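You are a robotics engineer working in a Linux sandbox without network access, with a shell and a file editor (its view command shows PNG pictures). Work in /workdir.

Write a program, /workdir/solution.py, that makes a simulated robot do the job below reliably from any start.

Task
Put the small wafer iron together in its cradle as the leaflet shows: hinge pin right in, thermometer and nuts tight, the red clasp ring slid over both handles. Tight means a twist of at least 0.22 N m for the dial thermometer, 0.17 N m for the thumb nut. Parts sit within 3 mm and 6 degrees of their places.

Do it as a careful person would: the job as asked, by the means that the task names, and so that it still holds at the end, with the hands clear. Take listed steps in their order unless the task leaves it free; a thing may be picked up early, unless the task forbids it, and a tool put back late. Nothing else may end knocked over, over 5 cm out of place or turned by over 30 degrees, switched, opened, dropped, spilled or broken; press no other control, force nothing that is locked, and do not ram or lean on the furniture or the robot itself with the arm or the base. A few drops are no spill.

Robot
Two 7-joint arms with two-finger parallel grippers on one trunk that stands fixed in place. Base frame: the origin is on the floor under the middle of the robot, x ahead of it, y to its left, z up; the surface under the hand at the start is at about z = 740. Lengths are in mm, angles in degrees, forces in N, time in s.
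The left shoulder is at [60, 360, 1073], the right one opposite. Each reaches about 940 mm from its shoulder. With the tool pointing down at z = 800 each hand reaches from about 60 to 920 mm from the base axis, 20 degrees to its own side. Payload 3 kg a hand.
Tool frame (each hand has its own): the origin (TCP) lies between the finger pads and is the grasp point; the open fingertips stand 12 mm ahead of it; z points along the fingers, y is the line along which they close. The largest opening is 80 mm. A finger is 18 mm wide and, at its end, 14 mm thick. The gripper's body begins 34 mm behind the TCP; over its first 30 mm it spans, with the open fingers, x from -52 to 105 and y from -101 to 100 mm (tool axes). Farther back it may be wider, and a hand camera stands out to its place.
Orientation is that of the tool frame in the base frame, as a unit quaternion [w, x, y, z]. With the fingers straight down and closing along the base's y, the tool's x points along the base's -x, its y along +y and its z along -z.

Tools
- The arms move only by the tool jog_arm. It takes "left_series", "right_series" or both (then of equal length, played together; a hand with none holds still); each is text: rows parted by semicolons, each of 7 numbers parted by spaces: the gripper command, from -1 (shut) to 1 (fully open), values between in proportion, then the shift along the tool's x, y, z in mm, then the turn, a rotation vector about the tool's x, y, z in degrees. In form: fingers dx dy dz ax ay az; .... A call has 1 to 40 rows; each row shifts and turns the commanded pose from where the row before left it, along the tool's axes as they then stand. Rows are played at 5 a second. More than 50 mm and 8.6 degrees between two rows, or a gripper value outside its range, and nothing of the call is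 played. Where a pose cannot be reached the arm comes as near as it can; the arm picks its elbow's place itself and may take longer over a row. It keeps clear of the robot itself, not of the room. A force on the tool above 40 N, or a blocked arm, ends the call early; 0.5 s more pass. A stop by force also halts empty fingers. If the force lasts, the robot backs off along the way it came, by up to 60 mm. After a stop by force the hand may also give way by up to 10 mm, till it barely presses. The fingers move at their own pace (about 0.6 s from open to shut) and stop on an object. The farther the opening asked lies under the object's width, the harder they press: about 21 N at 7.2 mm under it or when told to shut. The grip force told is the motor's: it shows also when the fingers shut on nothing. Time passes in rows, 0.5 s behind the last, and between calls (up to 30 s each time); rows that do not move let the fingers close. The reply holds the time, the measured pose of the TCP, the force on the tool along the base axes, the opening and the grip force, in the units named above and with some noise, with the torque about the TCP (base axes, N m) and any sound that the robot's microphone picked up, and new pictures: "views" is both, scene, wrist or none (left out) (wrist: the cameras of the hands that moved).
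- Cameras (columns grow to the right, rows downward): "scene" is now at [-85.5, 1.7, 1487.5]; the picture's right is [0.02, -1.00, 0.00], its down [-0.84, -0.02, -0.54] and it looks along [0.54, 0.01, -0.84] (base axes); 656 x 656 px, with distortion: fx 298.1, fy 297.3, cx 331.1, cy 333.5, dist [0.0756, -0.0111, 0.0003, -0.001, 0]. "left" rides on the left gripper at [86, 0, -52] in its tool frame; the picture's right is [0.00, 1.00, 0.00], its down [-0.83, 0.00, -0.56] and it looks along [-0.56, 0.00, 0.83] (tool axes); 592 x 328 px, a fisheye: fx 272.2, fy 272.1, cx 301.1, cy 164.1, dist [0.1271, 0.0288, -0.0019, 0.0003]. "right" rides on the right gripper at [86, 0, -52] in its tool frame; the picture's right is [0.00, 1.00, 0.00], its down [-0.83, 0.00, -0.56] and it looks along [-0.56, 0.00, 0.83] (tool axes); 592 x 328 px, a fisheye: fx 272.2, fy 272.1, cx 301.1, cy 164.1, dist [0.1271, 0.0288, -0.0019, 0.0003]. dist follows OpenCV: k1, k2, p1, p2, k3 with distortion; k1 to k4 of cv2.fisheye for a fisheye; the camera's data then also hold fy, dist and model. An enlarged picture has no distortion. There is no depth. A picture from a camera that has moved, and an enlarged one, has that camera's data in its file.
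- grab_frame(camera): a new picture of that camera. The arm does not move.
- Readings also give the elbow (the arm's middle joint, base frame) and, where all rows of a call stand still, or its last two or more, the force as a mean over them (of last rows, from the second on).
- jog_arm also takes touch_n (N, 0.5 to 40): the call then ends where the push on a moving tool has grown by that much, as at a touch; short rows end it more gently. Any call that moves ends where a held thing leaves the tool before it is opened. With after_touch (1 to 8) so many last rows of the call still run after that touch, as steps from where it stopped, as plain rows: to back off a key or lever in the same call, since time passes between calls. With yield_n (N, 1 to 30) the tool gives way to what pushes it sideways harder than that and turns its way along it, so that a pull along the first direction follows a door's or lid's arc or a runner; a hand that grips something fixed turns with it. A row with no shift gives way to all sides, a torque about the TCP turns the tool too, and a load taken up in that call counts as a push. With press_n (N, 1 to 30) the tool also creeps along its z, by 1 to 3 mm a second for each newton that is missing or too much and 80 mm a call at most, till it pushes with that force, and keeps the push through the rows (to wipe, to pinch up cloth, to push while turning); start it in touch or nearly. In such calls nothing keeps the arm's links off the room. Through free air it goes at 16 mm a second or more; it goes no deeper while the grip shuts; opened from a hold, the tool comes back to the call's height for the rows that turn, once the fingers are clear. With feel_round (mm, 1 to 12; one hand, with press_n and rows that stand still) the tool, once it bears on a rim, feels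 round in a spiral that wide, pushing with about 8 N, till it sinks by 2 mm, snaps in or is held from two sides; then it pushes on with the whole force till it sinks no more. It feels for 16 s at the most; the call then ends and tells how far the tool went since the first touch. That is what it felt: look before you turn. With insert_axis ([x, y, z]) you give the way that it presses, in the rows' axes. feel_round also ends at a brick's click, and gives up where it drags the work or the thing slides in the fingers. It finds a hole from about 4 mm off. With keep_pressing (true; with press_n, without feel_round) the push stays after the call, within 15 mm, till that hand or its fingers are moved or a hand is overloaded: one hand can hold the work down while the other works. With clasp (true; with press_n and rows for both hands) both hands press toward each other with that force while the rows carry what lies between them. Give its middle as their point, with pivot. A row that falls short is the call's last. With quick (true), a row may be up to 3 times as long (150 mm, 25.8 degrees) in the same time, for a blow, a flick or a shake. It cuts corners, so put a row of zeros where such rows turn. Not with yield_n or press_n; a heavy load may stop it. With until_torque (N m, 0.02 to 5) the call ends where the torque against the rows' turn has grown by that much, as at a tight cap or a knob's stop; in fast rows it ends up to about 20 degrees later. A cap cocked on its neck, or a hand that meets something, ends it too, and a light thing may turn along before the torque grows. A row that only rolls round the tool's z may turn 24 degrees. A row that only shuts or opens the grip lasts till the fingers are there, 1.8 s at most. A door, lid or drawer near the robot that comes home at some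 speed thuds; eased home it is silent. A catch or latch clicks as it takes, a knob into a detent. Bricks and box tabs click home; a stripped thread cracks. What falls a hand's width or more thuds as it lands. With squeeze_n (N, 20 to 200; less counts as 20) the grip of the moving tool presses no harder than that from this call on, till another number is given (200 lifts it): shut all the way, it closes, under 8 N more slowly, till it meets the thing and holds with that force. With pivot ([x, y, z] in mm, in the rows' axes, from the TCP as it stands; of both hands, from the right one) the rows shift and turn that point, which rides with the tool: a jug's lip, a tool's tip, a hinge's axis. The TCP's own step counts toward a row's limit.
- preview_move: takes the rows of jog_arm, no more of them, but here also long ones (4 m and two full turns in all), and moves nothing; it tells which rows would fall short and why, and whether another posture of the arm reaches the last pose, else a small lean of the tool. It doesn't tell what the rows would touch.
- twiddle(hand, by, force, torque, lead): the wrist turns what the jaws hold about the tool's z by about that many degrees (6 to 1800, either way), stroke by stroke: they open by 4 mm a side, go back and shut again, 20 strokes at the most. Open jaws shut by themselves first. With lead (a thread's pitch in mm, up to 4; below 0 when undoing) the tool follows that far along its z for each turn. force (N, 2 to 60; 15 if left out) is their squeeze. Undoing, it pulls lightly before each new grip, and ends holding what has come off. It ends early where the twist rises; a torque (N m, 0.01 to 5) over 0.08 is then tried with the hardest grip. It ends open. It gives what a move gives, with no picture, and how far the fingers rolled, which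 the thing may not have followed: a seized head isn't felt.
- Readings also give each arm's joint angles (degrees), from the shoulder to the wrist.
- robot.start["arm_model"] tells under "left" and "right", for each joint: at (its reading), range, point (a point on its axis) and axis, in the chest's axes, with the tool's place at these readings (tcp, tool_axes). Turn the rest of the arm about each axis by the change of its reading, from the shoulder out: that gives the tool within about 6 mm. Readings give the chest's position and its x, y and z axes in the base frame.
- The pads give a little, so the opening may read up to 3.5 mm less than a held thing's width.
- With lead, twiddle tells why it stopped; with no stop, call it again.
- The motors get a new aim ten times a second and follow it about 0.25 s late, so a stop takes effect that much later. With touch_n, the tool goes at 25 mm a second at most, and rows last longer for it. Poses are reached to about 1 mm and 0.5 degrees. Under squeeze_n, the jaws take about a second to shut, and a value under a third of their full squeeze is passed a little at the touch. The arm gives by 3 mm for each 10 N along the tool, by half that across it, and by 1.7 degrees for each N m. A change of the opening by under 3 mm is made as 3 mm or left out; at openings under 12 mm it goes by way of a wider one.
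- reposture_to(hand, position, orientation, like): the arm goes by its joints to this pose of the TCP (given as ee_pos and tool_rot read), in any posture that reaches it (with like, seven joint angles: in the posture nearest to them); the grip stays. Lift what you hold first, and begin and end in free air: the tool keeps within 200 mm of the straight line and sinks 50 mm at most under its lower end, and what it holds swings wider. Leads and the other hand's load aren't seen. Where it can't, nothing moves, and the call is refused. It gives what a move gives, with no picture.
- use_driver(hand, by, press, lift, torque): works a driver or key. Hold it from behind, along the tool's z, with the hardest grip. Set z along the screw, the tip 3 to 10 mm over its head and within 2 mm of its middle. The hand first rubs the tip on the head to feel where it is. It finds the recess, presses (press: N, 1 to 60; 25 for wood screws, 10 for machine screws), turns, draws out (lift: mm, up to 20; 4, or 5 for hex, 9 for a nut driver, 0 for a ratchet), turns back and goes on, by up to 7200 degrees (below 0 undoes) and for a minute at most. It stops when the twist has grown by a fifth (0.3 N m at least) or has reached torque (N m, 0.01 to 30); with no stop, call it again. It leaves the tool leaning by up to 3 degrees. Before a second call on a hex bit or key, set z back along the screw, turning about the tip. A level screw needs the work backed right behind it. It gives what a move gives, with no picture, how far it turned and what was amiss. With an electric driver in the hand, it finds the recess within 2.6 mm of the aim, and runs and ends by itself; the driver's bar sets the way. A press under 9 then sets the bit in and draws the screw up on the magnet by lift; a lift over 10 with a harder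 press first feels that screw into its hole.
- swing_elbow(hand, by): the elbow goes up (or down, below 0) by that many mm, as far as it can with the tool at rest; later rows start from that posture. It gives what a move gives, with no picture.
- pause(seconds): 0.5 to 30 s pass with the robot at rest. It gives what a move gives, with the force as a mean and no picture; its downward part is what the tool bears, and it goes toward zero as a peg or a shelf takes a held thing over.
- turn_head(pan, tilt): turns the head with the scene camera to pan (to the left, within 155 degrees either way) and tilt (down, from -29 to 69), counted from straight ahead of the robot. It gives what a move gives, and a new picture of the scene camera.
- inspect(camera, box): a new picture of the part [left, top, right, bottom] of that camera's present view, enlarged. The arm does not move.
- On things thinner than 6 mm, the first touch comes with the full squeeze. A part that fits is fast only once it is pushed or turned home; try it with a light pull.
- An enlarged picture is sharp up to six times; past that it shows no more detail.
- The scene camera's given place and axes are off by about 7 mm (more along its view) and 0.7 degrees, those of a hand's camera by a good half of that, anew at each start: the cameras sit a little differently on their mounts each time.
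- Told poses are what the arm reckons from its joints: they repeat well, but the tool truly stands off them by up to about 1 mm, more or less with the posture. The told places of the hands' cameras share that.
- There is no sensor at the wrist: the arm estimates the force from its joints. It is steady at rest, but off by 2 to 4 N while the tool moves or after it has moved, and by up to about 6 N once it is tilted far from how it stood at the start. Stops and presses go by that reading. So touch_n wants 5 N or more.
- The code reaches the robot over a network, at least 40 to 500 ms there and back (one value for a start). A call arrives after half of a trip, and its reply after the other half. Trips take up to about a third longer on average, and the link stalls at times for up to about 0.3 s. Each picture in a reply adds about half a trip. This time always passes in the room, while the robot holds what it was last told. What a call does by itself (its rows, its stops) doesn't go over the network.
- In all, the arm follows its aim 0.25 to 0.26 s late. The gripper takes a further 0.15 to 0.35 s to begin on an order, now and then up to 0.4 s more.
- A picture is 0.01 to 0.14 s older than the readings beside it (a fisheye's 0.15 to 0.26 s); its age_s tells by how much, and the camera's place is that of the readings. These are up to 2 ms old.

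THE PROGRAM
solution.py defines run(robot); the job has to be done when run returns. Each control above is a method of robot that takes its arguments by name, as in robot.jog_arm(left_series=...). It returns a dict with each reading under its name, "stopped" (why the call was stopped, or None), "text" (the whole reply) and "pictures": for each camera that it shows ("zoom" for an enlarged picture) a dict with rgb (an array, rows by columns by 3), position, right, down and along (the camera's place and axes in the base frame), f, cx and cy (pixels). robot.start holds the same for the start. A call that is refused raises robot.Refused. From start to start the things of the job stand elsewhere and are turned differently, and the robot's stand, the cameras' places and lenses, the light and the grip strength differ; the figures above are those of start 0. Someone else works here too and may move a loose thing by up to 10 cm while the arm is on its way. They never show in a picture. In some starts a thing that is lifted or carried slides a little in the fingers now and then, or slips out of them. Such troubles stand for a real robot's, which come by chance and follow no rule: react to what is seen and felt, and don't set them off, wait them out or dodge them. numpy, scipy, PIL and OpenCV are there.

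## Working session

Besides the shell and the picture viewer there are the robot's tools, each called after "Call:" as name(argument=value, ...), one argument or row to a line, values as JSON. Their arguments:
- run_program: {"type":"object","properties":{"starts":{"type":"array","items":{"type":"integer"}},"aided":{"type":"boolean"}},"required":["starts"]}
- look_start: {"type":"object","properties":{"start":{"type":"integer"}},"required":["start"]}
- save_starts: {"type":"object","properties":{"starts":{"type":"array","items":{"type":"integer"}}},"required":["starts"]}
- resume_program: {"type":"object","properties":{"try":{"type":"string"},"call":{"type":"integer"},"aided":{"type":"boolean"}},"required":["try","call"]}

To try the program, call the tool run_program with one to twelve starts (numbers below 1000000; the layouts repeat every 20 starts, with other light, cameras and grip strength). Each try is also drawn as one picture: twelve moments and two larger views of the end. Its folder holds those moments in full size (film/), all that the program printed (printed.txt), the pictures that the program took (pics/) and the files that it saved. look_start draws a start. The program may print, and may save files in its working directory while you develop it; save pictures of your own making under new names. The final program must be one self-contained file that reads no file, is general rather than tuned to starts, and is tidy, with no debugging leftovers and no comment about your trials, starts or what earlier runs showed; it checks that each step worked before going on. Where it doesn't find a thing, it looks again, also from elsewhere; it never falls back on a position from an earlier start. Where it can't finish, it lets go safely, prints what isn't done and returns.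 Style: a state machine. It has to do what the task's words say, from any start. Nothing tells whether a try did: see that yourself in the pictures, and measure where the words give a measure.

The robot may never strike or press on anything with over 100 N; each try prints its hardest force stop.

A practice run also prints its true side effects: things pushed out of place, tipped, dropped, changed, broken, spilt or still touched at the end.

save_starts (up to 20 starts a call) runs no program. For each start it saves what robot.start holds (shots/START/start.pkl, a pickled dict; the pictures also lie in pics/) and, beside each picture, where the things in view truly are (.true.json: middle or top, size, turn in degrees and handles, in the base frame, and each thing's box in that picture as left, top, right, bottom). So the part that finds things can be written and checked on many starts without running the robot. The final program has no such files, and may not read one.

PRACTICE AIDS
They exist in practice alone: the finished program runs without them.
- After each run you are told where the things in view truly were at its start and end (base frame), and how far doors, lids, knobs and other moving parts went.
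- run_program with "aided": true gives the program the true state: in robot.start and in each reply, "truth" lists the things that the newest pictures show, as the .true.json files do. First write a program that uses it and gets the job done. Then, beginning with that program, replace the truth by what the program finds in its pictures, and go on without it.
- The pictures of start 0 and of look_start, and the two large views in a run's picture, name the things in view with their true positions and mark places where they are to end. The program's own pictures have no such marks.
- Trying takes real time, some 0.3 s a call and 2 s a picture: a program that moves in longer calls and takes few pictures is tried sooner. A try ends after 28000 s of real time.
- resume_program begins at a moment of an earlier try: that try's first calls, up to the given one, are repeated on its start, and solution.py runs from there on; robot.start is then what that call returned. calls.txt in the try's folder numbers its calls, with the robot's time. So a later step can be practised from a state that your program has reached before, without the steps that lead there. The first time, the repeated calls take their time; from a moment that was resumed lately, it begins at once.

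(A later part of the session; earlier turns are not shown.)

```bash
cd /workdir && cat src/60_plans.py src/70_bench.py
```

```text
# ---------------------------------------------------------------- holds, steps and room for the hand

FINGERTIP = 12.6
APPROACH = pose((0, 0, -45))
PALM_BOXES = [((-22, -103, -110), (22, 103, -33.5)), ((-54, -24, -110), (31, 24, -42))]
CAMERA_BOXES = [((31, -8, -110), (75, 8, -65)), ((75, -15, -110), (97, 15, -43.5)), ((97, -15, -110), (110, 15, -51))]
WRIST_BOX = ((-65, -65, -300), (65, 65, -100))
Plan = collections.namedtuple('Plan', 'price arm hold take opening put')


def hand_boxes(width, opening):
    """Boxes (lowest and highest corner) that the gripper fills while it closes from opening to width."""
    finger = [((-9.5, width / 2, -8), (9.5, opening / 2 + 14.5, FINGERTIP - 1)),
              ((-11, width / 2, -40), (11, opening / 2 + 24, -8))]
    other_finger = [((x0, -y1, z0), (x1, -y0, z1)) for (x0, y0, z0), (x1, y1, z1) in finger]
    return np.array([*finger, *other_finger, *PALM_BOXES, *CAMERA_BOXES, WRIST_BOX], float)


def near(cloud, point, distance=370):
    return cloud[norm(cloud - point, axis=1) < distance]


def clearance(tool, boxes, cloud):
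    """How far the boxes, riding on the tool, are from the table top and the points of the cloud, up to 25 mm."""
    gap = min(25, tool[2, 3] + (boxes * tool[2, :3]).min(1).sum(1).min() - TABLE)
    points = tool[:3, :3].T @ (cloud - tool[:3, 3]).T
    for axis, (low, high) in enumerate(zip(boxes.min((0, 1)) - gap, boxes.max((0, 1)) + gap)):
        points = points[:, (points[axis] > low) & (points[axis] < high)]
    outside = np.maximum(np.maximum(boxes[:, 0, :, None] - points, points - boxes[:, 1, :, None]), 0)
    return min(gap, np.sqrt((outside ** 2).sum(1).min(initial=np.inf)))


class Hold:
    """A way to take a part by two sides that lie width apart, with the tool's pose in the part's frame."""

    def __init__(self, price, width, tool):
        self.price, self.width, self.tool = price, width, tool


def holds(width, pad, depths, leans, turns=((0, 180, 0),), shifts=((0, 0, 0),)):
    """Holds in which the pads meet the part at pad, and the fingertips go on past it by a depth."""
    ways = [Hold(abs(lean) / 15 + (depths[0] - depth) / 1.5 + norm(shift) / 10, width,
                 pose(np.add(pad, shift), turn) @ pose(turn=(0, lean, 0)) @ pose((0, 0, depth - FINGERTIP)))
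            for depth, lean, turn, shift in itertools.product(depths, leans, turns, shifts)]
    return sorted(ways, key=lambda hold: hold.price)


SLANT = 180 / np.sqrt(2)
LEANS = (0, -15, 15, -30, 30, 45)
ALL_LEANS = LEANS + (-45, 60, -60, 75, 90)
HOLDS = {
    LOWER: holds(16, (252, 0, 7), [3], (-15, -30), [(180, 0, 0)]),
    PLATE: holds(22, (0, 0, 23), [9], [0], [(SLANT, SLANT, 0), (-SLANT, SLANT, 0)]),
    PIN: holds(15.5, (0, 0, 5.5), [5.5, 3.5, 1.5], (0, -15, 15, 30, 45), [(SLANT, 0, -SLANT)]),
    COVER: holds(32, (0, 0, 15.5), [5.5, 3], (0, -15, 15)) + holds(32, (0, 0, 17.5), [4.5], (-30, 30, 45)),
    DIAL: holds(43, (0, 0, 18), [7, 4], ALL_LEANS) + holds(30.4, (0, 0, 4), [1.5], (0, -30, 30), [(0, 0, 0)]),
    SPACER: holds(16.8, (0, 0, 5), [3.3, 1.5, 0, -1.5, -3], ALL_LEANS)
    + holds(10, (0, 0, 5), [3, 0], [0], [(90, 0, 0)])
    + holds(16.8, (0, 0, 5), [3.3, 0], [0], shifts=[(5, 0, 0), (-5, 0, 0)]),
    GRIP: holds(30, (0, 0, 7), [5, 3, 1], LEANS, shifts=[(x, 0, 0) for x in (0, -18, 18, -36, 36)]),
    NUT: holds(22.5, (0, 0, 6), [3.5, 1.5, 0, -1.5], ALL_LEANS, [(0, 180, 0), (0, 0, 0)])
    + holds(12, (0, 0, 6), [4, 0], [0], [(90, 0, 0)]),
    RING: holds(23.6, (0, 0, 0), [5, 2.5, 0.5], ALL_LEANS, [(0, -90, 0)],
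                [(x, 0, z) for x in (0, 4) for z in (0, -4, 4)])
    + holds(13.3, (0, 0, 0), [4, 0], ALL_LEANS, [(90, 0, 0)])
    + holds(26.6, (0, 0, 0), [4, 1], ALL_LEANS, [np.full(3, -120 / np.sqrt(3))]),
}


class Step:
    """One step of the leaflet. The part comes along entry, from run_up mm away, to its seat, which is given in
    the frame of its base. With a torque it is screwed on over the last mm, the thread, of 1 mm pitch."""

    def __init__(self, part, base, seat, run_up, entry=(0, 0, -1), push=7.0, thread=0.0, torque=None):
        self.part, self.base, self.seat = part, base, seat
        self.run_up, self.entry, self.push = run_up, np.array(entry, float), push
        self.thread, self.torque = thread, torque
        self.slides = entry[2] == 0     # nothing but friction keeps it in its seat
        self.tight = not torque         # as far as the hand can feel, it needs no more pushing or screwing
        self.turns = 0.0                # how far it has been screwed
        self.done = False
        self.shaken = False             # it is done, but may have slid since


def leaflet_steps():
    return [Step(PLATE, LOWER, pose((0, 0, 10.7)), 28, push=10),
            Step(PIN, LOWER, frame(HINGE - (0, 41, 0), UP, (0, 1, 0)), 60, entry=(0, 1, 0), push=14),
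            Step(COVER, PLATE, pose((0, 0, 12.5)), 42),
            Step(DIAL, PLATE, pose((0, 0, 34.9)), 20, thread=4.0, torque=0.22),
            *[Step(SPACER, PLATE, pose((x, 0, 12.3)), 47) for x in STUDS],
            Step(GRIP, PLATE, pose((np.mean(STUDS), 0, 22.3)), 37),
            *[Step(NUT, PLATE, pose((x, 0, 36.3)), 23, thread=6.6, torque=0.17) for x in STUDS],
            Step(RING, PLATE, frame((242.3, 0, 2.2), UP, (1, 0, 0)), 40, entry=(-1, 0, 0), push=15)]


class Site:
    """A pose at which a part is to be taken or let go of, among the points of a cloud that the hand keeps clear
    of. The hand comes and goes along its own axis, and with the part also from the shift come_from."""

    def __init__(self, part, T, cloud, come_from=(0, 0, 0)):
        self.part, self.pose, self.come_from = part, T, come_from
        self.cloud = near(cloud, part.middle(T))
        self.stance = functools.cache(self.stance)

    def stance(self, arm, hold, spare):
        """The price and tool pose of the best way to have that hold with spare mm of opening, or None."""
        boxes = hand_boxes(hold.width, hold.width + spare)
        options = [(arm.unease(tool), tool) for tool in self.pose @ np.array(self.part.twins) @ hold.tool
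                   if tool[2, 2] < -0.45 and all(map(arm.reaches, (tool, raised(tool, 50), tool @ APPROACH)))]
        best = None
        for price, tool in sorted(options, key=lambda option: option[0]):
            if best and best[0] <= price:
                break
            gap = clearance(tool, boxes, self.cloud)
            if gap > 1.8:
                price += max(0, 2.8 - gap) * 2 + max(0, 8 - clearance(raised(tool, 5), boxes, self.cloud)) / 2
                ways = [tool @ APPROACH, tool @ pose(APPROACH[:3, 3] / 2), shifted(tool, self.come_from)]
                if (best is None or price < best[0]) and all(clearance(way, boxes, self.cloud) > 1.8 for way in ways):
                    best = price, tool
        return best

    def easiest(self, arms, spare=7):
        """The best plan to take the part here, with no goal. Its price is infinite if there is none."""
        best = Plan(np.inf, *[None] * 5)
        for hold, arm in itertools.product(HOLDS[self.part], arms):
            found = hold.price < best.price - 0.5 and self.stance(arm, hold, spare)
            if found and hold.price + found[0] < best.price:
                best = Plan(hold.price + found[0], arm, hold, found[1], hold.width + spare, None)
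        return best


def plan_move(arm, start, goal):
    """The best plan to take the part at one site and let go of it at another; None if there is none."""
    best = None
    for hold in HOLDS[start.part]:
        if (best is None or hold.price < best.price) and start.stance(arm, hold, 7):
            put = goal.stance(arm, hold, 6)
            for spare, extra in ((14, 0), (7, 1.5)) if put else ():
                take = start.stance(arm, hold, spare)
                if take and (best is None or hold.price + extra + take[0] + put[0] < best.price):
                    best = Plan(hold.price + extra + take[0] + put[0], arm, hold, take[1], hold.width + spare, put[1])
    return best


def way_out(load, cloud):
    """The level shift that brings the points of a load out from under whatever overhangs them."""
    tree = KDTree(cloud[cloud[:, 2] > load[:, 2].min() + 2])

    def gap(start, end):
        return min(tree.query(load + shift, distance_upper_bound=9)[0].min() for shift in np.linspace(start, end, 25))

    least = min(5, gap(0 * UP, 0 * UP) - 0.7)
    shifts = [distance * heading(a) for distance in (10, 20, 35, 50, 75) for a in range(0, 360, 30)]
    return next((shift for shift in [0 * UP] + shifts
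                 if gap(shift, shift + 75 * UP) > least and gap(0 * UP, shift) > least), 0 * UP)


def routes(arm, goal, boxes, cloud):
    """Different ways to goal, each as its corners: up, across with room to spare, and down."""
    levels = (0, 785, 800, 830, 860, 890, 930, 1000, 1060)
    stretches = [arm.stretch(arm.aim), arm.stretch(goal)]
    least, most = min(190, *stretches) - 3, max(702, *stretches) + 3
    given = set()
    for margin, pull, level, turn_early in itertools.product((12, 4), (0, -70, 70, -140, 140), levels, (False, True)):
        kind = pull, level > 900, turn_early
        if kind in given:
            continue
        first, last = (raised(T, max(0, level - T[2, 3])) for T in (arm.aim, goal))
        corners = [first]
        if pull:
            corners.append(shifted(first, (pull, 0, 0)))
        if turn_early:
            corners.append(placed(last, corners[-1][:3, 3]))
        if pull:
            corners.append(shifted(last, (pull, 0, 0)))
        corners.append(last)
        poses = [first] + [T for a, b in zip(corners, corners[1:]) for T in arm.way(a, b, 20, 5)]
        if (all(least < arm.stretch(T) < most for T in poses)
                and all(clearance(T, boxes, cloud) > margin for T in poses)):
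            given.add(kind)
            yield corners + [goal]


# ---------------------------------------------------------------- what is known of the table

Thing = collections.namedtuple('Thing', 'part pose trust')
FLAT = [6, 6, 0, 0, 0, 10]
COLUMNS = np.concatenate([circle(95, z, 40) + (60, y, 0) for y in (-360, 360) for z in range(740, 1100, 15)])
CRADLE_WALLS = sum(cradle_block(z - 4, z) for z in (0, -8, -16)).points


class Bench:
    """Where the iron, the leaflet and the loose things are, and which steps are done."""

    def __init__(self, iron, leaflet):
        self.steps = leaflet_steps()
        self.centred = {LOWER: iron, PLATE: iron @ self.steps[0].seat}
        self.bases = dict(self.centred)     # the two halves, which move about within their play
        self.leaflet = leaflet
        self.fixed = np.concatenate([COLUMNS, apply(iron, CRADLE_WALLS)])
        self.things = []
        self.square = False     # the handles have been lined up, and not been shaken since

    def seat(self, step):
        return self.bases[step.base] @ step.seat

    def entry(self, step):
        return self.bases[step.base][:3, :3] @ step.entry

    def next_step(self):
        return next((step for step in self.steps if step.shaken or not step.done), None)

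    def assembled(self, before=None):
        """The parts of the iron with their poses: as it stands, or as it will before a step."""
        steps = self.steps[:self.steps.index(before)] if before else [step for step in self.steps if step.done]
        return [(LOWER, self.bases[LOWER])] + [(step.part, self.bases.get(step.part, self.seat(step)))
                                               for step in steps]

    def group(self, base):
        """The edges of a half of the iron and of what is fixed on it, in that half's frame."""
        return base.edges + sum((step.part.edges.at(step.seat) for step in self.steps
                                 if step.done and step.base is base is PLATE), base.solid)

    def solids(self, but=None):
        return sum(part.solid.at(T) for part, T in self.assembled() + [(LEAFLET, self.leaflet)] if part is not but)

    def wanted(self, part):
        return 1 if part is BOARD else sum(step.part is part and not step.done for step in self.steps)

    def loose(self, part):
        return [thing for thing in self.things if thing.part is part]

    def missing(self):
        return [step.part for step in self.steps if len(self.loose(step.part)) < self.wanted(step.part)]

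    def forget(self, thing):
        self.things = [other for other in self.things if other is not thing]

    def cloud(self, without=None, before=None):
        """Points on all that a hand has to keep clear of: now, or before a step."""
        gone = {step.part for step in self.steps[:self.steps.index(before)]} - {before.part} if before else ()
        others = [thing[:2] for thing in self.things if thing is not without and thing.part not in gone]
        return np.concatenate([self.fixed] + [apply(T, part.cloud) for part, T in
                                              self.assembled(before) + [(LEAFLET, self.leaflet)] + others])

    def site(self, thing):
        return Site(thing.part, thing.pose, self.cloud(thing))

    def hemmed_in(self, arms):
        """The later steps, each with its part, whose part will be much harder to take when its turn comes."""
        for step in self.steps[self.steps.index(self.next_step()) + 1:]:
            grown = np.concatenate([apply(shifted(T, (margin, 0, 0)), part.cloud) for margin in (-10, 10)
                                    for part, T in self.assembled(step) + [(LEAFLET, self.leaflet)]])
            for thing in self.loose(step.part):
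                later = Site(thing.part, thing.pose, grown).easiest(arms).price
                if later > 3 and later > self.site(thing).easiest(arms).price + 2.5:
                    yield step, thing

    def level_at(self, point):
        on_board = any((abs(apply(inv(board.pose), point)[:2]) < BOARD.high[:2]).all() for board in self.loose(BOARD))
        return TABLE + BOARD_HEIGHT * on_board

    def free_spots(self, thing):
        """Places on the table in front of the iron with room for the thing, the nearest to it first."""
        tree = KDTree(self.cloud(without=thing)[:, :2])
        spots = [np.r_[self.bases[LOWER][:2, 3] + shift, TABLE]
                 for shift in itertools.product((-120, -160, -200), range(-500, 340, 30))]
        return sorted((spot for spot in spots if tree.query(spot[:2])[0] > thing.part.radius + 32),
                      key=lambda spot: abs(spot[1]) + norm(spot - thing.pose[:3, 3]) / 2)

    def take_stock(self, view, hand=()):
        """Notes the loose things that the view shows, large ones first. hand are hulls that block it."""
        margin = 2.5 * view.scale_at(view.on_level(view.centre, TABLE)) + 1
        standing = [hull for part, T in self.assembled() + [(LEAFLET, self.leaflet)] for hull in part.hulls(T)]
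        unknown = view.covered(standing + list(hand), margin)
        if hand:
            self.things = [thing._replace(trust=max(0.21, thing.trust * (1 - 0.7 * view.shows(*thing[:2], unknown))))
                           for thing in self.things]
        for part in (BOARD, PLATE, COVER, GRIP, PIN, DIAL, RING, NUT, SPACER):
            level_at = self.level_at if part is not BOARD else lambda _: TABLE
            for score, T in spot(part, view, unknown, level_at) if self.wanted(part) else ():
                if score > 0.4 and -720 < (T - self.bases[LOWER])[1, 3] < 480:
                    T, match = refine(part, [view], T, FLAT, 3 + part.radius / 15)
                    self.note(Thing(part, T, score * match * view.shows(part, T)))
            if part is not BOARD:
                unknown |= view.covered([hull for thing in self.loose(part) if thing.trust > 0.25
                                         for hull in part.hulls(thing.pose)], margin)

    def note(self, thing):
        """Keeps the most trusted sightings, as many of a kind as are still wanted."""
        part, kept = thing.part, []
        for other in sorted(self.loose(part) + [thing], key=lambda other: -other.trust):
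            if other.trust > 0.2 and all(norm(part.middle(other.pose) - part.middle(better.pose)) > 1.5 * part.radius
                                         for better in kept):
                kept.append(other)
        self.things = [other for other in self.things if other.part is not part] + kept[:self.wanted(part)]
```

```bash
cd /workdir && sed -n 1,330p src/80_job.py
```

```text
# ---------------------------------------------------------------- the state machine

PATIENCE = 9    # setbacks in one step before the job is given up
PIN_IN_LUG = 44     # so far short of its seat, the first lug guides the pin


def fingers(tool, width):
    """The two fingers as shapes."""
    return [box(-10, 10, y0, y1, -45, FINGERTIP + 0.5, 20).at(tool)
            for y0, y1 in ((width / 2 - 0.5, width / 2 + 22), (-width / 2 - 22, -width / 2 + 0.5))]


PALM = box(-35, 27, -104, 104, -110, -36.5, 100)


def steadied(part, T):
    """The same pose without the noise of a fit: a part that nearly rests flat does so exactly, and a
    round one has its x axis as high as it can be."""
    middle = part.middle(T)
    for rest in part.rests:
        up = max((sign * twin[:3, :3] @ rest[2, :3] for twin in part.twins for sign in (1, -1)), key=T[2, :3].dot)
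        if part is not PIN and angle_between(up, T[2, :3]) < 4:
            T = pose(turn=np.degrees(np.cross(T[:3, :3] @ up, UP))) @ T
    if part.round:
        T = frame(T[:3, 3], UP if abs(T[2, 2]) < 0.999 else (1, 0, 0), T[:3, 2])
    return shifted(T, middle - part.middle(T))


class Job:
    """Each state is a method that does its share and gives the next state; None ends the job.
    A state that fails raises an exception, as a rule Trouble, which leads to the state recover."""

    def __init__(self, robot):
        self.robot = robot
        self.arms = [Arm(robot, 'left'), Arm(robot, 'right')]
        self.head = self.bench = None
        self.arm = None         # the arm that is out over the table
        self.step = None        # the step whose part is being handled
        self.thing = None       # that part as it lay
        self.spot = None        # where it is to be set down, if it cannot go straight to its seat
        self.plan = None
        self.held = None        # its pose in the tool's frame while it is in the hand
        self.failed = None      # the state that failed last
        self.blocked = False    # whether that was for the arm alone
        self.setbacks = collections.Counter()

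    # ------------------------------------------------------------ moving

    def boxes(self):
        """What the working hand fills, with its load."""
        boxes = hand_boxes(self.arm.width, max(self.arm.width, self.arm.opening))
        if self.held is None:
            return boxes
        load = apply(self.held, self.step.part.cloud)
        return np.concatenate([boxes, [(load.min(0), load.max(0))]])

    def travel(self, goal, *onward):
        """Takes the working hand to goal, by a way from which the arm can go on through the poses onward."""
        arm, boxes, cloud = self.arm, self.boxes(), self.bench.cloud()
        if min(clearance(T, boxes, COLUMNS) for T in (arm.aim, goal)) < 12:    # the arm itself keeps off them
            cloud = cloud[cloud[:, 0] > COLUMNS[:, 0].max()]
        for route in routes(arm, goal, boxes, cloud):
            if arm.can_follow(*route, *onward):
                return arm.move(*route) if self.held is None else arm.move(*route, step=25, turn=6)
        raise Blocked(arm, goal, 'there is no free way')

    def use(self, arm):
        """Makes room for arm by sending the other one home. One that is cramped goes there too, to unwind."""
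        out = self.arm
        if out is not None and (out is not arm or out.is_cramped()):
            try:
                self.travel(out.home)
            except Blocked:
                out.move(above(out.aim, out.home))
            if out.is_cramped():
                out.unwind()
        self.arm = arm

    def nearest_arm(self, point):
        return min(self.arms, key=lambda arm: norm(point - arm.shoulder))

    def short_of_seat(self, distance):
        """The tool pose with which the held part is that far from its seat."""
        return shifted(self.bench.seat(self.step) @ inv(self.held), -distance * self.bench.entry(self.step))

    def way_to_go(self, T):
        """How far the step's part at T is short of its seat, and how far off the line that leads there."""
        part, entry = self.step.part, self.bench.entry(self.step)
        miss = part.middle(self.bench.seat(self.step)) - part.middle(T)
        return miss @ entry, norm(np.cross(miss, entry))

    def is_at_seat(self, T):
        short, aside = self.way_to_go(T)
        return -5 < short < self.step.run_up and aside < 12

    def is_entering(self, T):
        """Tells whether the step's part at T is on its pin or in its hole, and so is to be pushed on."""
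        step, (short, aside) = self.step, self.way_to_go(T)
        return step.part is not PLATE and short < step.run_up - 8 and aside < (6 if short < step.thread + 3 else 2)

    def is_home(self, T):
        step = self.step
        short, aside = self.way_to_go(T)
        allowed = 1.2 if step.shaken else 2.0 if step.slides else 2.8
        turned = norm(rotation_of(inv(self.bench.seat(step)) @ T))
        return step.tight and short < allowed and aside < (5 if step.part is PLATE else 3.2) and turned < 5

    def release(self):
        self.arm.set_opening(max(self.arm.width, self.plan.hold.width + 6))
        self.held = None
        self.arm.move(self.arm.aim @ APPROACH, step=10)

    # ------------------------------------------------------------ planning

    def best_plan(self, arms, start, goal):
        plans = filter(None, (plan_move(arm, start, goal) for arm in arms))
        return min(plans, key=lambda plan: plan.price + 2 * (plan.arm is not self.arm), default=None)

    def plan_to_seat(self, T):
        """A plan for the part at T. One that is screwed on needs an arm that can stand right over its seat."""
        bench, step = self.bench, self.step
        seat, cloud = bench.seat(step), bench.cloud(self.thing, before=step)
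        arms = [arm for arm in self.arms if not step.torque or arm.stretch(seat @ HOLDS[step.part][0].tool) < 698]
        return self.best_plan(arms, Site(step.part, T, cloud),
                              Site(step.part, seat, cloud, -step.run_up * bench.entry(step)))

    def detours(self, rests):
        """Ways to bring the thing to a free place on the table first, with one of the rests: each with its price all
        the way to the seat, the pose there and the plan. A small part may be set down aslant, to drop flat."""
        part, start, cloud = self.step.part, self.bench.site(self.thing), self.bench.cloud(self.thing)
        places, options = self.bench.free_spots(self.thing)[:12:3], []
        for tried, (place, rest, yaw) in enumerate(itertools.product(places, rests, (0, 180, 90, -90))):
            turn, sides = pose(turn=(0, 0, yaw)), np.ptp(apply(rest, part.cloud), axis=0)
            safe = 0.42 * np.degrees(np.arctan2(sides, sides[2]))
            for slant in [(0, 0, 0), (0, safe[0], 0), (safe[1], 0, 0)][:3 if part.small else 1]:
                spot = part.lying(turn @ pose(turn=slant) @ rest, place)
                plan = self.best_plan(self.arms, start, Site(part, spot, cloud))
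                if plan:
                    onward = self.plan_to_seat(part.lying(turn @ rest, place))
                    options.append((plan.price + norm(slant) / 12 + (onward.price if onward else 30), spot, plan))
                    break
            if any(price < 9 + tried / 2 for price, _, _ in options):
                break
        return options

    def plan_errand(self):
        """Decides how the thing is taken, and whether it goes straight to its seat."""
        direct = self.plan_to_seat(self.thing.pose) if self.step is self.bench.next_step() else None
        options = [(direct.price - 2, None, direct)] if direct else []
        if direct is None or direct.price > 7:
            options += self.detours(self.step.part.rests)
        options = options or self.detours([self.thing.pose])
        if not options:
            raise Trouble(f'no hand can take the {self.step.part.name}')
        _, self.spot, self.plan = min(options, key=lambda option: option[0])

    # ------------------------------------------------------------ looking

    def hand(self, tool=None):
        """The working hand and its load, which hide what lies behind them."""
        tool = self.arm.tcp if tool is None else tool
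        load = [] if self.held is None else [self.step.part.solid.at(tool @ self.held)]
        return sum(fingers(tool, self.arm.width) + [PALM.at(tool)] + load).unseen()

    def look_from(self, point, distance, turn, span, target=None, unlike=None):
        """A view of point from about that distance and that turn off the straight way, if there is room for
        one. It is to show the target points past the iron, and to differ from the view unlike."""
        arm, solids, options = self.arm, self.bench.solids(), []
        ahead = bearing(point - arm.shoulder) / 2
        postures = ((30, 0), (42, 0), (15, 0), (42, -15), (30, -15), (42, -30), (30, 20))
        for aside, farther, posture in itertools.product((0, -25, 25, -50, 50, -80, 80), (0, 50), postures):
            tool = viewpoint(point, distance + farther, ahead + turn + aside, *posture)
            eye = apply(tool, MOUNT[:3, 3])
            if arm.reaches(tool) and (unlike is None or angle_between(eye - point, unlike.eye - point) > 24):
                hidden = 0 if target is None else solids.hides(target, eye).mean()
                price = abs(aside) / 200 + farther / 1000 + postures.index(posture) / 200
                options.append((price + hidden + arm.mishaps_near(tool), tool))
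        cloud = near(self.bench.cloud(), point, 450)
        for _, tool in sorted(options, key=lambda option: option[0]):
            if clearance(tool, hand_boxes(0, 80), cloud) > 20:
                self.travel(tool)
                return arm.look(point, span)
        return None

    def look_round(self, point, turn=0, target=None):
        """Takes stock of what lies round point."""
        view = self.look_from(point, 260, turn, 400, target)
        if view:
            self.bench.take_stock(view, [finger.points for finger in fingers(view.tool, self.arm.width)])

    def sight(self, base, view, point, screens):
        """Finds just where a half of the iron is near point: both have play. Tells whether it was found."""
        bench = self.bench
        group, screens = bench.group(base), screens + bench.solids(but=base)
        T, match = track(Part(base.name, [(group, 'black')]), view, bench.centred[base], bench.bases[base], screens)
        if match > 0.4:
            mark = Part(base.name, [(group.around(apply(inv(T), point), self.step.part.radius + 32), 'black')])
            fine, fit = refine(mark, [view], T, [0.7, 0.7, 0.1, 0, 0, 0], 1.2, screens)
            bench.bases[base] = frame((fine if fit > 0.4 else T)[:3, 3], T[:3, 0], UP)
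        return match > 0.4

    def gauge(self):
        """Finds how the part sits in the fingers now. Gives how far it has slid."""
        arm, part = self.arm, self.step.part
        view = arm.look(part.middle(arm.tcp @ self.held), min(400, 40 + 2.4 * part.radius))
        fits, shown = [], len(part.edges.at(self.held).visible(arm.mount[:3, 3]))
        for sag, tip, reach in itertools.product(range(-6, 13, 3), (0, -4, 4, -8, 8), (1.9, 4)):
            guess = inv(arm.tcp) @ raised(arm.tcp @ pose(turn=(0, tip, 0)) @ self.held, -sag)
            twist, match = adjust(part, [view], lambda x, _: inv(arm.mount) @ nudged(guess, x),
                                  [0.7, 0.5, 1.5, 0.5, 4, 1], reach, sum(fingers(inv(guess), arm.width)).unseen())
            held = nudged(guess, twist)
            slid = norm(apply(held, part.cloud) - apply(self.held, part.cloud), axis=1).max()
            evidence = (match - 0.35) * min(1, len(part.edges.at(held).visible(arm.mount[:3, 3])) / (0.9 * shown))
            fits.append((evidence - 0.02 * np.hypot(sag / 3, tip / 8) - slid / 300, match, held, slid))
        _, match, held, slid = max(fits, key=lambda fit: fit[0])
        if match < 0.35:
            raise Trouble(f'the {part.name} has slipped in the fingers')
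        self.held = held
        return slid

    def lookout(self):
        """A pose before the seat from which the camera sees the most of it past the held part."""
        bench, step = self.bench, self.step
        hover, base = self.short_of_seat(step.run_up), bench.bases[step.base]
        mark = bench.group(step.base).at(base).around(step.part.middle(bench.seat(step)), step.part.radius + 20)
        past = apply(self.held, step.part.cloud)[:, 0].max()
        cloud, solids, options = bench.cloud(), bench.solids(but=step.base), [(0, hover)]
        backs = (0, 0.5 * past, past, past + 20, past + 50, past + 80)
        for aside, rise, back in itertools.product((0, 55, -55), (0, 12, 35), backs):
            if aside and any(count > 20 for count, _ in options):
                break
            tool = raised(hover, rise) @ pose((-back, aside, 0))
            way = np.linspace(tool, above(hover, tool), 5)
            if self.arm.reaches(tool) and all(clearance(T, self.boxes(), cloud) > 5 for T in way):
                shown = (mark + solids + self.hand(tool)).visible(apply(tool, MOUNT[:3, 3]))
                _, down, depth = apply(inv(tool @ MOUNT), mark.points[shown]).T
                options.append((np.sum(abs(down) < 0.6 * depth) * (1 - (rise + back) / 400), tool))
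        return max(options, key=lambda option: option[0])[1]

    def views_of_seat(self):
        """Views of the step's seat: from where the hand is, if that is near, and then from other sides."""
        part, seat = self.step.part, self.bench.seat(self.step)
        point, span = part.middle(seat), min(400, 60 + 2.4 * part.radius)
        if norm(self.arm.tcp[:3, 3] - point) < 130:
            yield self.arm.look(point, span)
        yield from filter(None, (self.look_from(point, 150 + part.radius, turn, span, apply(seat, part.cloud[::12]))
                                 for turn in (-60, 60, 0)))

    def locate(self, view):
        """The step's part on its way into the seat, and how well that fits the view."""
        bench, step = self.bench, self.step
        part, seat = step.part, bench.seat(step)
        if not self.sight(step.base, view, part.middle(seat), self.hand() + part.solid.at(seat)):
            return seat, 0.0
        seat, entry, screens = bench.seat(step), bench.entry(step), self.hand() + bench.solids(but=part)
        spread = [2, 2, 1.5, 1, 1, 1.5] if part is PLATE else np.r_[0.7 + 1.3 * abs(entry), 1.5, 1.5, 1.5]
        fits = [refine(part, [view], shifted(seat, -short * entry), spread, reach, screens)
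                for short in np.arange(0, min(step.run_up - 8, 25), 3) for reach in (1.9, 3)]
        return max([(seat, 0.0)] + [fit for fit in fits if self.way_to_go(fit[0])[0] > -2.2],
                   key=lambda fit: fit[1] - 0.005 * self.way_to_go(fit[0])[0])

    # ------------------------------------------------------------ states: getting to know the table

    def find_iron(self):
        self.arm = None
        for arm in self.arms:
            arm.opening = 80.0
            arm.move(arm.home)
        self.head = Head(self.robot)
        for aside in (0, 300, -300):
            view = self.head.look((620, aside, 780), 1300)
            nothing = view.covered([], 0)
            for score, guess in spot(LOWER, view, nothing, lambda _: TABLE + CRADLE_HEIGHT)[:3]:
                guess = placed(guess, (*guess[:2, 3], TABLE + CRADLE_HEIGHT))
                closer = self.head.look(LOWER.middle(guess), 560)
                iron, match = max((refine(LOWER, [closer], shifted(guess, (x, 0, 0)), [20, 20, 10, 0, 0, 10], 25)
                                   for x in (0, 30, -30)), key=lambda fit: fit[1])
                if score > 0.4 and match > 0.6:
                    iron = placed(iron, closer.on_level(closer.project(iron[:3, 3]), guess[2, 3]))
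                    behind = [pose((iron[0, 3] + 150, iron[1, 3] - 60, TABLE), (0, 0, a)) for a in range(-24, 25, 4)]
                    guess = likeness(LEAFLET, view, nothing, behind, 200)[1]
                    self.bench = Bench(iron, refine(LEAFLET, [view], guess, [30, 30, 0, 0, 0, 6], 25)[0])
                    return self.calibrate
        raise Trouble('the iron is not in sight')

    def calibrate(self):
        """Each hand views the lower half from several sides to learn how its camera sits; then the head does."""
        bench = self.bench
        seen = iron = bench.bases[LOWER]
        for arm in self.arms:
            self.use(arm)
            end = -75 if arm.sign * seen[1, 0] < 0 else 235
            sights = [(70, 300, 0, 460), (0, 220, 65, 260), (0, 220, -65, 260), (end, 160, 40, 130),
                      (end, 160, -40, 130)]
            views = [self.look_from(apply(iron, (x, 0, 10)), distance, turn + wrap(130 * self.setbacks[None]) / 6, span)
                     for x, distance, turn, span in sights]
            arm.mount, arm.focus, iron, match = fit_camera([view for view in views if view], iron)
            if match < 0.55:
                raise Trouble(f'the {arm.side} camera does not agree with the iron')
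        self.use(None)
        self.head.align(seen, iron)
        self.bench = Bench(frame(iron[:3, 3], iron[:3, 0], UP), shifted(bench.leaflet, (iron - seen)[:3, 3]))
        return self.survey

    def survey(self):
        """Finds the loose things anew: with the head, and with the hands where the head misses some."""
        bench = self.bench
        self.use(None)
        bench.things = []
        centre = bench.bases[LOWER][:3, 3]
        for aside in (-90, -420, 240):
            bench.take_stock(self.head.look(centre + (-70, aside, -20), 620))
        turn = (0, 60, -60)[self.setbacks[self.step] % 3]
        for ahead, aside in [(70, -170), (70, 130), *itertools.product((-200, 0, 130), (-420, -200, 0, 220))]:
            if not bench.missing():
                break
            point = centre + (ahead, aside, -20)
            self.use(self.nearest_arm(point))
            self.look_round(point, turn, point[None])
        return self.choose

    # ------------------------------------------------------------ states: one part

    def choose(self):
        """Picks what to do next."""
        bench = self.bench
        self.step = bench.next_step()
        if self.step is None:
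```

```bash
cd /workdir && sed -n 331,640p src/80_job.py
```

```text
            return self.finish
        if self.step.shaken:
            return self.review
        if self.step.part is RING and not bench.square:
            return self.line_up
        if not bench.loose(self.step.part):
            raise Trouble(f'the {self.step.part.name} is not in sight')
        self.thing = max(bench.loose(self.step.part), key=lambda thing: thing.trust)
        self.step, self.thing = next((errand for errand in bench.hemmed_in(self.arms) if self.setbacks[errand[0]] < 3),
                                     (self.step, self.thing))
        plan = self.plan_to_seat(self.thing.pose)
        self.use(plan.arm if plan and plan.price < 8 else self.nearest_arm(self.thing.pose[:3, 3]))
        return self.measure

    def measure(self):
        """Finds the part among its neighbours, and then from two sides just how it lies."""
        part, bench = self.step.part, self.bench
        was = part.middle(self.thing.pose)
        self.look_round(was, 0, apply(self.thing.pose, part.cloud[::12]))
        self.thing = max(bench.loose(part), key=lambda thing: thing.trust - norm(part.middle(thing.pose) - was) / 400)
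        point, target = part.middle(self.thing.pose), apply(self.thing.pose, part.cloud[::12])
        distance, span = 150 + part.radius, 50 + 2.4 * part.radius
        first = self.look_from(point, distance, -35, span, target)
        views = [view for view in (first, self.look_from(point, distance, 35, span, target, first)) if view]
        T, match = examine(part, views, self.thing.pose, bench.solids())
        bench.forget(self.thing)
        if match < 0.35:
            raise Trouble(f'the {part.name} is not where it was')
        T = steadied(part, T)
        level = min((TABLE, TABLE + BOARD_HEIGHT), key=lambda level: abs(level - part.foot(T)))
        self.thing = Thing(part, raised(T, max(0, level - part.foot(T))), 1.0)
        bench.note(self.thing)
        self.plan_errand()
        same_arm = self.plan.arm is self.arm
        self.use(self.plan.arm)
        return self.grasp if same_arm else self.measure

    def grasp(self):
        """Takes a last look from close by, takes the part and lifts it clear."""
        arm, part, plan, bench, T = self.arm, self.step.part, self.plan, self.bench, self.thing.pose
        arm.opening = plan.opening
        self.travel(plan.take @ APPROACH, plan.take, raised(plan.take, 25))
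        view, screens = arm.look(part.middle(T), 40 + 2.4 * part.radius), self.hand() + bench.solids()
        if len((screens + part.edges.at(T)).visible(view.eye)) > 0.3 * len(part.edges.at(T).visible(view.eye)):
            spread = [2, 2, 0.2, 0, 0, 0 if part.round else 1]
            T, match = max((refine(part, [view], T, spread, reach, screens) for reach in (4, 1.9)),
                           key=lambda fit: fit[1])
            if match < 0.22:
                raise Trouble(f'the {part.name} has been moved')
        take = T @ inv(self.thing.pose) @ plan.take
        arm.move(take @ APPROACH, take @ pose((0, 0, -32)))
        if arm.feel(take, 8, 2.5) > 2:
            raise Trouble(f'something is in the way of the {part.name}')
        arm.set_opening(0)
        if abs(arm.width - plan.hold.width + 0.5) > 3:
            raise Trouble(f'the fingers missed the {part.name}')
        bench.forget(self.thing)
        goal = bench.seat(self.step) if self.spot is None else self.spot
        centred = shifted(inv(take) @ T, apply(inv(arm.tcp), take[:3, 3]) * (1, 0, 1))
        self.held = min((centred @ twin for twin in part.twins),
                        key=lambda held: norm(rotation_of(inv(goal) @ plan.put @ held)))
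        if self.is_entering(T):
            for place in bench.free_spots(self.thing)[:1]:
                self.plan = plan._replace(take=part.lying(T, place) @ inv(T) @ take)
            return self.push
        shift = way_out(apply(T, part.cloud), bench.cloud())
        self.plan = plan._replace(take=shifted(take, shift))
        arm.move(raised(take, 2), raised(self.plan.take, 2), raised(self.plan.take, 25), step=6)
        return self.carry if self.spot is None else self.set_down

    def set_down(self):
        """Lays the part on the table: at the spot chosen for it, or else where the plan has it come from."""
        arm, part = self.arm, self.step.part
        tool = self.plan.take if self.spot is None else self.spot @ inv(self.held)
        self.travel(raised(tool, 45), tool)
        arm.feel(raised(tool, -3), 6)
        self.bench.note(Thing(part, arm.tcp @ self.held, 1.0))
        self.release()
        self.setbacks[self.step] += 1
        return self.choose if self.setbacks[self.step] < PATIENCE else self.finish

    def carry(self):
        """Brings the part before its seat and looks just where both are. A part that has slid gets a second look."""
        arm, step, bench = self.arm, self.step, self.bench
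        self.travel(self.lookout(), self.short_of_seat(step.run_up), self.short_of_seat(0))
        slid = self.gauge()
        point = step.part.middle(bench.seat(step))
        if not self.sight(step.base, arm.look(point, min(300, 90 + 2 * step.part.radius)), point, self.hand()):
            raise Trouble(f'the seat of the {step.part.name} is not in sight')
        hover = self.short_of_seat(step.run_up)
        arm.move(above(hover, arm.aim), hover, step=12)
        if slid > 2.5:
            self.gauge()
        arm.move(self.short_of_seat(step.run_up - 3), step=12)
        arm.settle(self.short_of_seat(step.run_up - 3), bench.entry(step))
        return self.push

    def push(self):
        """Feels the part home, or down to its thread. Where it catches on a rim, it is pushed more firmly, and
        then the hand feels round for the way in. Not so the pin, which that would lever out of the fingers."""
        arm, step = self.arm, self.step
        entry = self.bench.entry(step)
        for force, spiral in (step.push, 0), (20, 0), (step.push, 2.5):
            if spiral:
                arm.play([arm.aim] * 5, press_n=12, feel_round=spiral, insert_axis=(entry @ arm.aim[:3, :3]).tolist())
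            arm.feel(shifted(arm.aim, (self.way_to_go(arm.aim @ self.held)[0] + 10) * entry), force)
            short, aside = self.way_to_go(arm.tcp @ self.held)
            arrived = short < step.thread + 3.5 and aside < 7
            if arrived or step.part is PIN and (short > PIN_IN_LUG or force > step.push):
                break
        if not arrived:
            raise Trouble(f'the {step.part.name} stuck {short:.0f} mm short')
        if step.part is NUT and short < 1 and not step.turns:
            self.spot = NUT.lying(arm.tcp @ self.held, self.bench.free_spots(self.thing)[0])
            raise Trouble('the thumb nut meets no thread: it seems to be upside down')
        for other in self.bench.steps:
            if other.done and other.slides and (step.torque or step.slides):
                other.shaken, other.tight = True, not step.torque   # screwing walks it out by more than shows
        if step.torque:
            return self.tighten
        self.release()
        return self.check

    def tighten(self):
        """Screws the part down with the hand on its axis, until the wrist feels more than the twist asked for.
        Where the fingers slip before that, it is tried with less to spare."""
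        arm, step, hold = self.arm, self.step, HOLDS[self.step.part][0]
        T = arm.tcp @ self.held
        short = self.way_to_go(T)[0]
        turns = max(short, step.thread - step.turns - 0.5, 0)
        height = turns - short + hold.tool[2, 3] - step.part.centre[2]
        centred = hand_pose(step.part.middle(T) + height * UP, yaw_of(arm.aim))
        self.held, self.bench.square = None, False
        if norm((centred - arm.tcp)[:3, 3]) > 1.2 or angle_between(arm.tcp[:3, 2], -UP) > 1.5:
            arm.set_opening(hold.width + 8)
            arm.move(centred, step=4, turn=3)
        turns += 2
        for spare in (1.3, 1.15, 1.03):
            stopped = None
            while turns > 0.1 and not stopped:
                rolled, stopped = arm.screw(turns, spare * step.torque)
                turns -= max(rolled, 0.2)
                step.turns += rolled
            if stopped:
                step.tight = 'twist' in stopped
                break
            turns = 0.2
        self.release()
        return self.check

    def review(self):
        """Goes to look at a part that may have slid out of its seat."""
        self.use(self.nearest_arm(self.bench.seat(self.step)[:3, 3]))
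        self.step.done = False
        return self.check

    def check(self):
        """Looks whether the part sits right. One that is on its way in, but not home, is taken again."""
        step, part, bench = self.step, self.step.part, self.bench
        fits = []
        for view in self.views_of_seat():
            T, match = self.locate(view)
            fits += [T] * (match > 0.5)
            if match > 0.7 or len(fits) > 1 or match > 0.5 and self.is_home(T):
                break
        felt_home = step.torque and step.tight and step.turns > step.thread - 2
        step.done, step.shaken = self.is_home(fits[-1]) if fits else bool(felt_home), False
        if step.done:
            if part is PLATE:
                bench.bases[PLATE] = frame((*fits[-1][:2, 3], bench.seat(step)[2, 3]), fits[-1][:3, 0], UP)
            return self.choose
        if not fits:
            step.turns = 0.0
            raise Trouble(f'the {part.name} is not in its place')
        self.setbacks[step] += 0.5
        self.thing, self.spot, step.tight = Thing(part, steadied(part, fits[-1]), 1.0), None, not step.torque
        plan = self.plan_to_seat(self.thing.pose)
        if plan is None or self.setbacks[step] > PATIENCE:
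            raise Trouble(f'the {part.name} does not go home')
        self.use(plan.arm)
        self.plan = plan._replace(put=plan.take)
        return self.grasp

    def line_up(self):
        """Pinches the ends of the handles, so that one lies over the other and the ring can pass."""
        bench = self.bench
        cloud = bench.cloud()
        cloud = cloud[norm(cloud - apply(bench.bases[LOWER], (256, 0, 12)), axis=1) > 26]
        plan = Site(LOWER, bench.bases[LOWER], cloud).easiest(self.arms, 30)
        arm, hold = plan.arm, plan.hold
        if arm is None:
            raise Trouble('no hand can reach the ends of the handles')
        self.use(arm)
        self.plan, arm.opening = plan, plan.opening
        self.travel(plan.take @ APPROACH, plan.take)
        tips = self.sight_tips()
        pinch = bench.bases[LOWER] @ hold.tool
        arm.move(pinch @ APPROACH)
        if arm.feel(pinch, 8, 2.5) > 2:
            raise Trouble('something is in the way at the ends of the handles')
        arm.set_opening(0)
        lined_up = abs(arm.width - hold.width) < 2.5
        self.release()
        if not lined_up or self.sight_tips() > max(2.5, tips / 2):
            raise Trouble('the handles do not line up')
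        bench.square = True
        return self.choose

    def sight_tips(self):
        """How far the end of one handle is off to the side of the other."""
        bases = self.bench.bases
        point = apply(bases[LOWER], (245, 0, 12))
        view = self.arm.look(point, 120)
        for base in (PLATE, LOWER):
            self.sight(base, view, point, self.hand())
        return abs(apply(inv(bases[LOWER]) @ bases[PLATE], (250, 0, 0))[1])

    # ------------------------------------------------------------ states: setbacks and the end

    def after(self, state, trouble):
        """The state that follows one that failed."""
        print(f'{state.__name__}: {trouble}')
        self.failed, self.blocked = state, isinstance(trouble, Blocked)
        self.setbacks[self.step] += 1
        if state == self.grasp:
            self.arm.mishaps.append(self.plan.take)
        if state == self.push or state == self.carry and self.blocked:
            self.arm.mishaps.append(self.plan.put)
        if state == self.finish:
            return None
        return self.recover if self.setbacks[self.step] < PATIENCE else self.finish

    def recover(self):
        """Gets the hand clear. With the part still in it, it tries again; else it looks where the part is."""
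        arm, step = self.arm, self.step
        for each in self.arms:
            each.rest()
        if self.failed in (self.find_iron, self.calibrate):
            self.use(None)
            return self.find_iron
        if self.held is not None and arm.width > 2.5:
            if self.is_at_seat(arm.tcp @ self.held):
                short = self.way_to_go(arm.tcp @ self.held)[0]
                arm.move(shifted(arm.aim, (short - step.run_up) * self.bench.entry(step)), step=4)
            if arm.width < 0.75 * self.plan.hold.width:     # it hangs lower now, by a thinner place
                self.held, self.spot = inv(arm.tcp) @ raised(arm.tcp @ self.held, -25), None
                return self.set_down
            self.use(arm)
            return self.carry if self.spot is None and self.setbacks[step] % 3 < 2 else self.set_down
        at_seat = (self.failed in (self.push, self.tighten)
                   or self.failed == self.grasp and self.is_at_seat(self.thing.pose))
        if self.blocked and self.failed in (self.choose, self.measure, self.grasp, self.review, self.check):
            self.held = None
            self.use(arm)
            return self.review if at_seat or self.failed in (self.review, self.check) else self.choose
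        if self.failed in (self.choose, self.survey, self.search, self.recover) or arm is None:
            self.held = None
            return self.survey
        if self.failed == self.line_up:
            self.release()
            return self.choose
        if self.held is not None:
            self.thing = Thing(step.part, arm.tcp @ self.held, 0)
        if self.failed not in (self.measure, self.check):
            self.release()
        return self.check if at_seat else self.search if self.setbacks[step] % 4 < 3 else self.survey

    def search(self):
        """Looks for the part round the place where it was last."""
        bench, part = self.bench, self.step.part
        last = bench.seat(self.step) if self.failed == self.check else self.thing.pose
        point = np.r_[part.middle(last)[:2], TABLE]
        for turn in (0, 70, -70):
            self.look_round(point, turn)
            if part not in bench.missing():
                return self.choose
        raise Trouble(f'the {part.name} is lost')

    def finish(self):
        """Lays down what is still in the hand, takes the hands clear and tells what is not done."""
        if self.held is not None:
            with contextlib.suppress(Trouble, self.robot.Refused):
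                self.spot = None
                self.set_down()
        steps = self.bench.steps if self.bench else leaflet_steps()
        undone = [step.part.name for step in steps if not step.done]
        print('Not done: ' + ', '.join(undone) if undone else 'The wafer iron is put together.')
        self.use(None)
        return None


def run(robot):
    job = Job(robot)
    state = job.find_iron
    while state:
        try:
            state = state()
        except Exception as trouble:    # whatever it is, the hands have to end up safe
            state = job.after(state, trouble)
```

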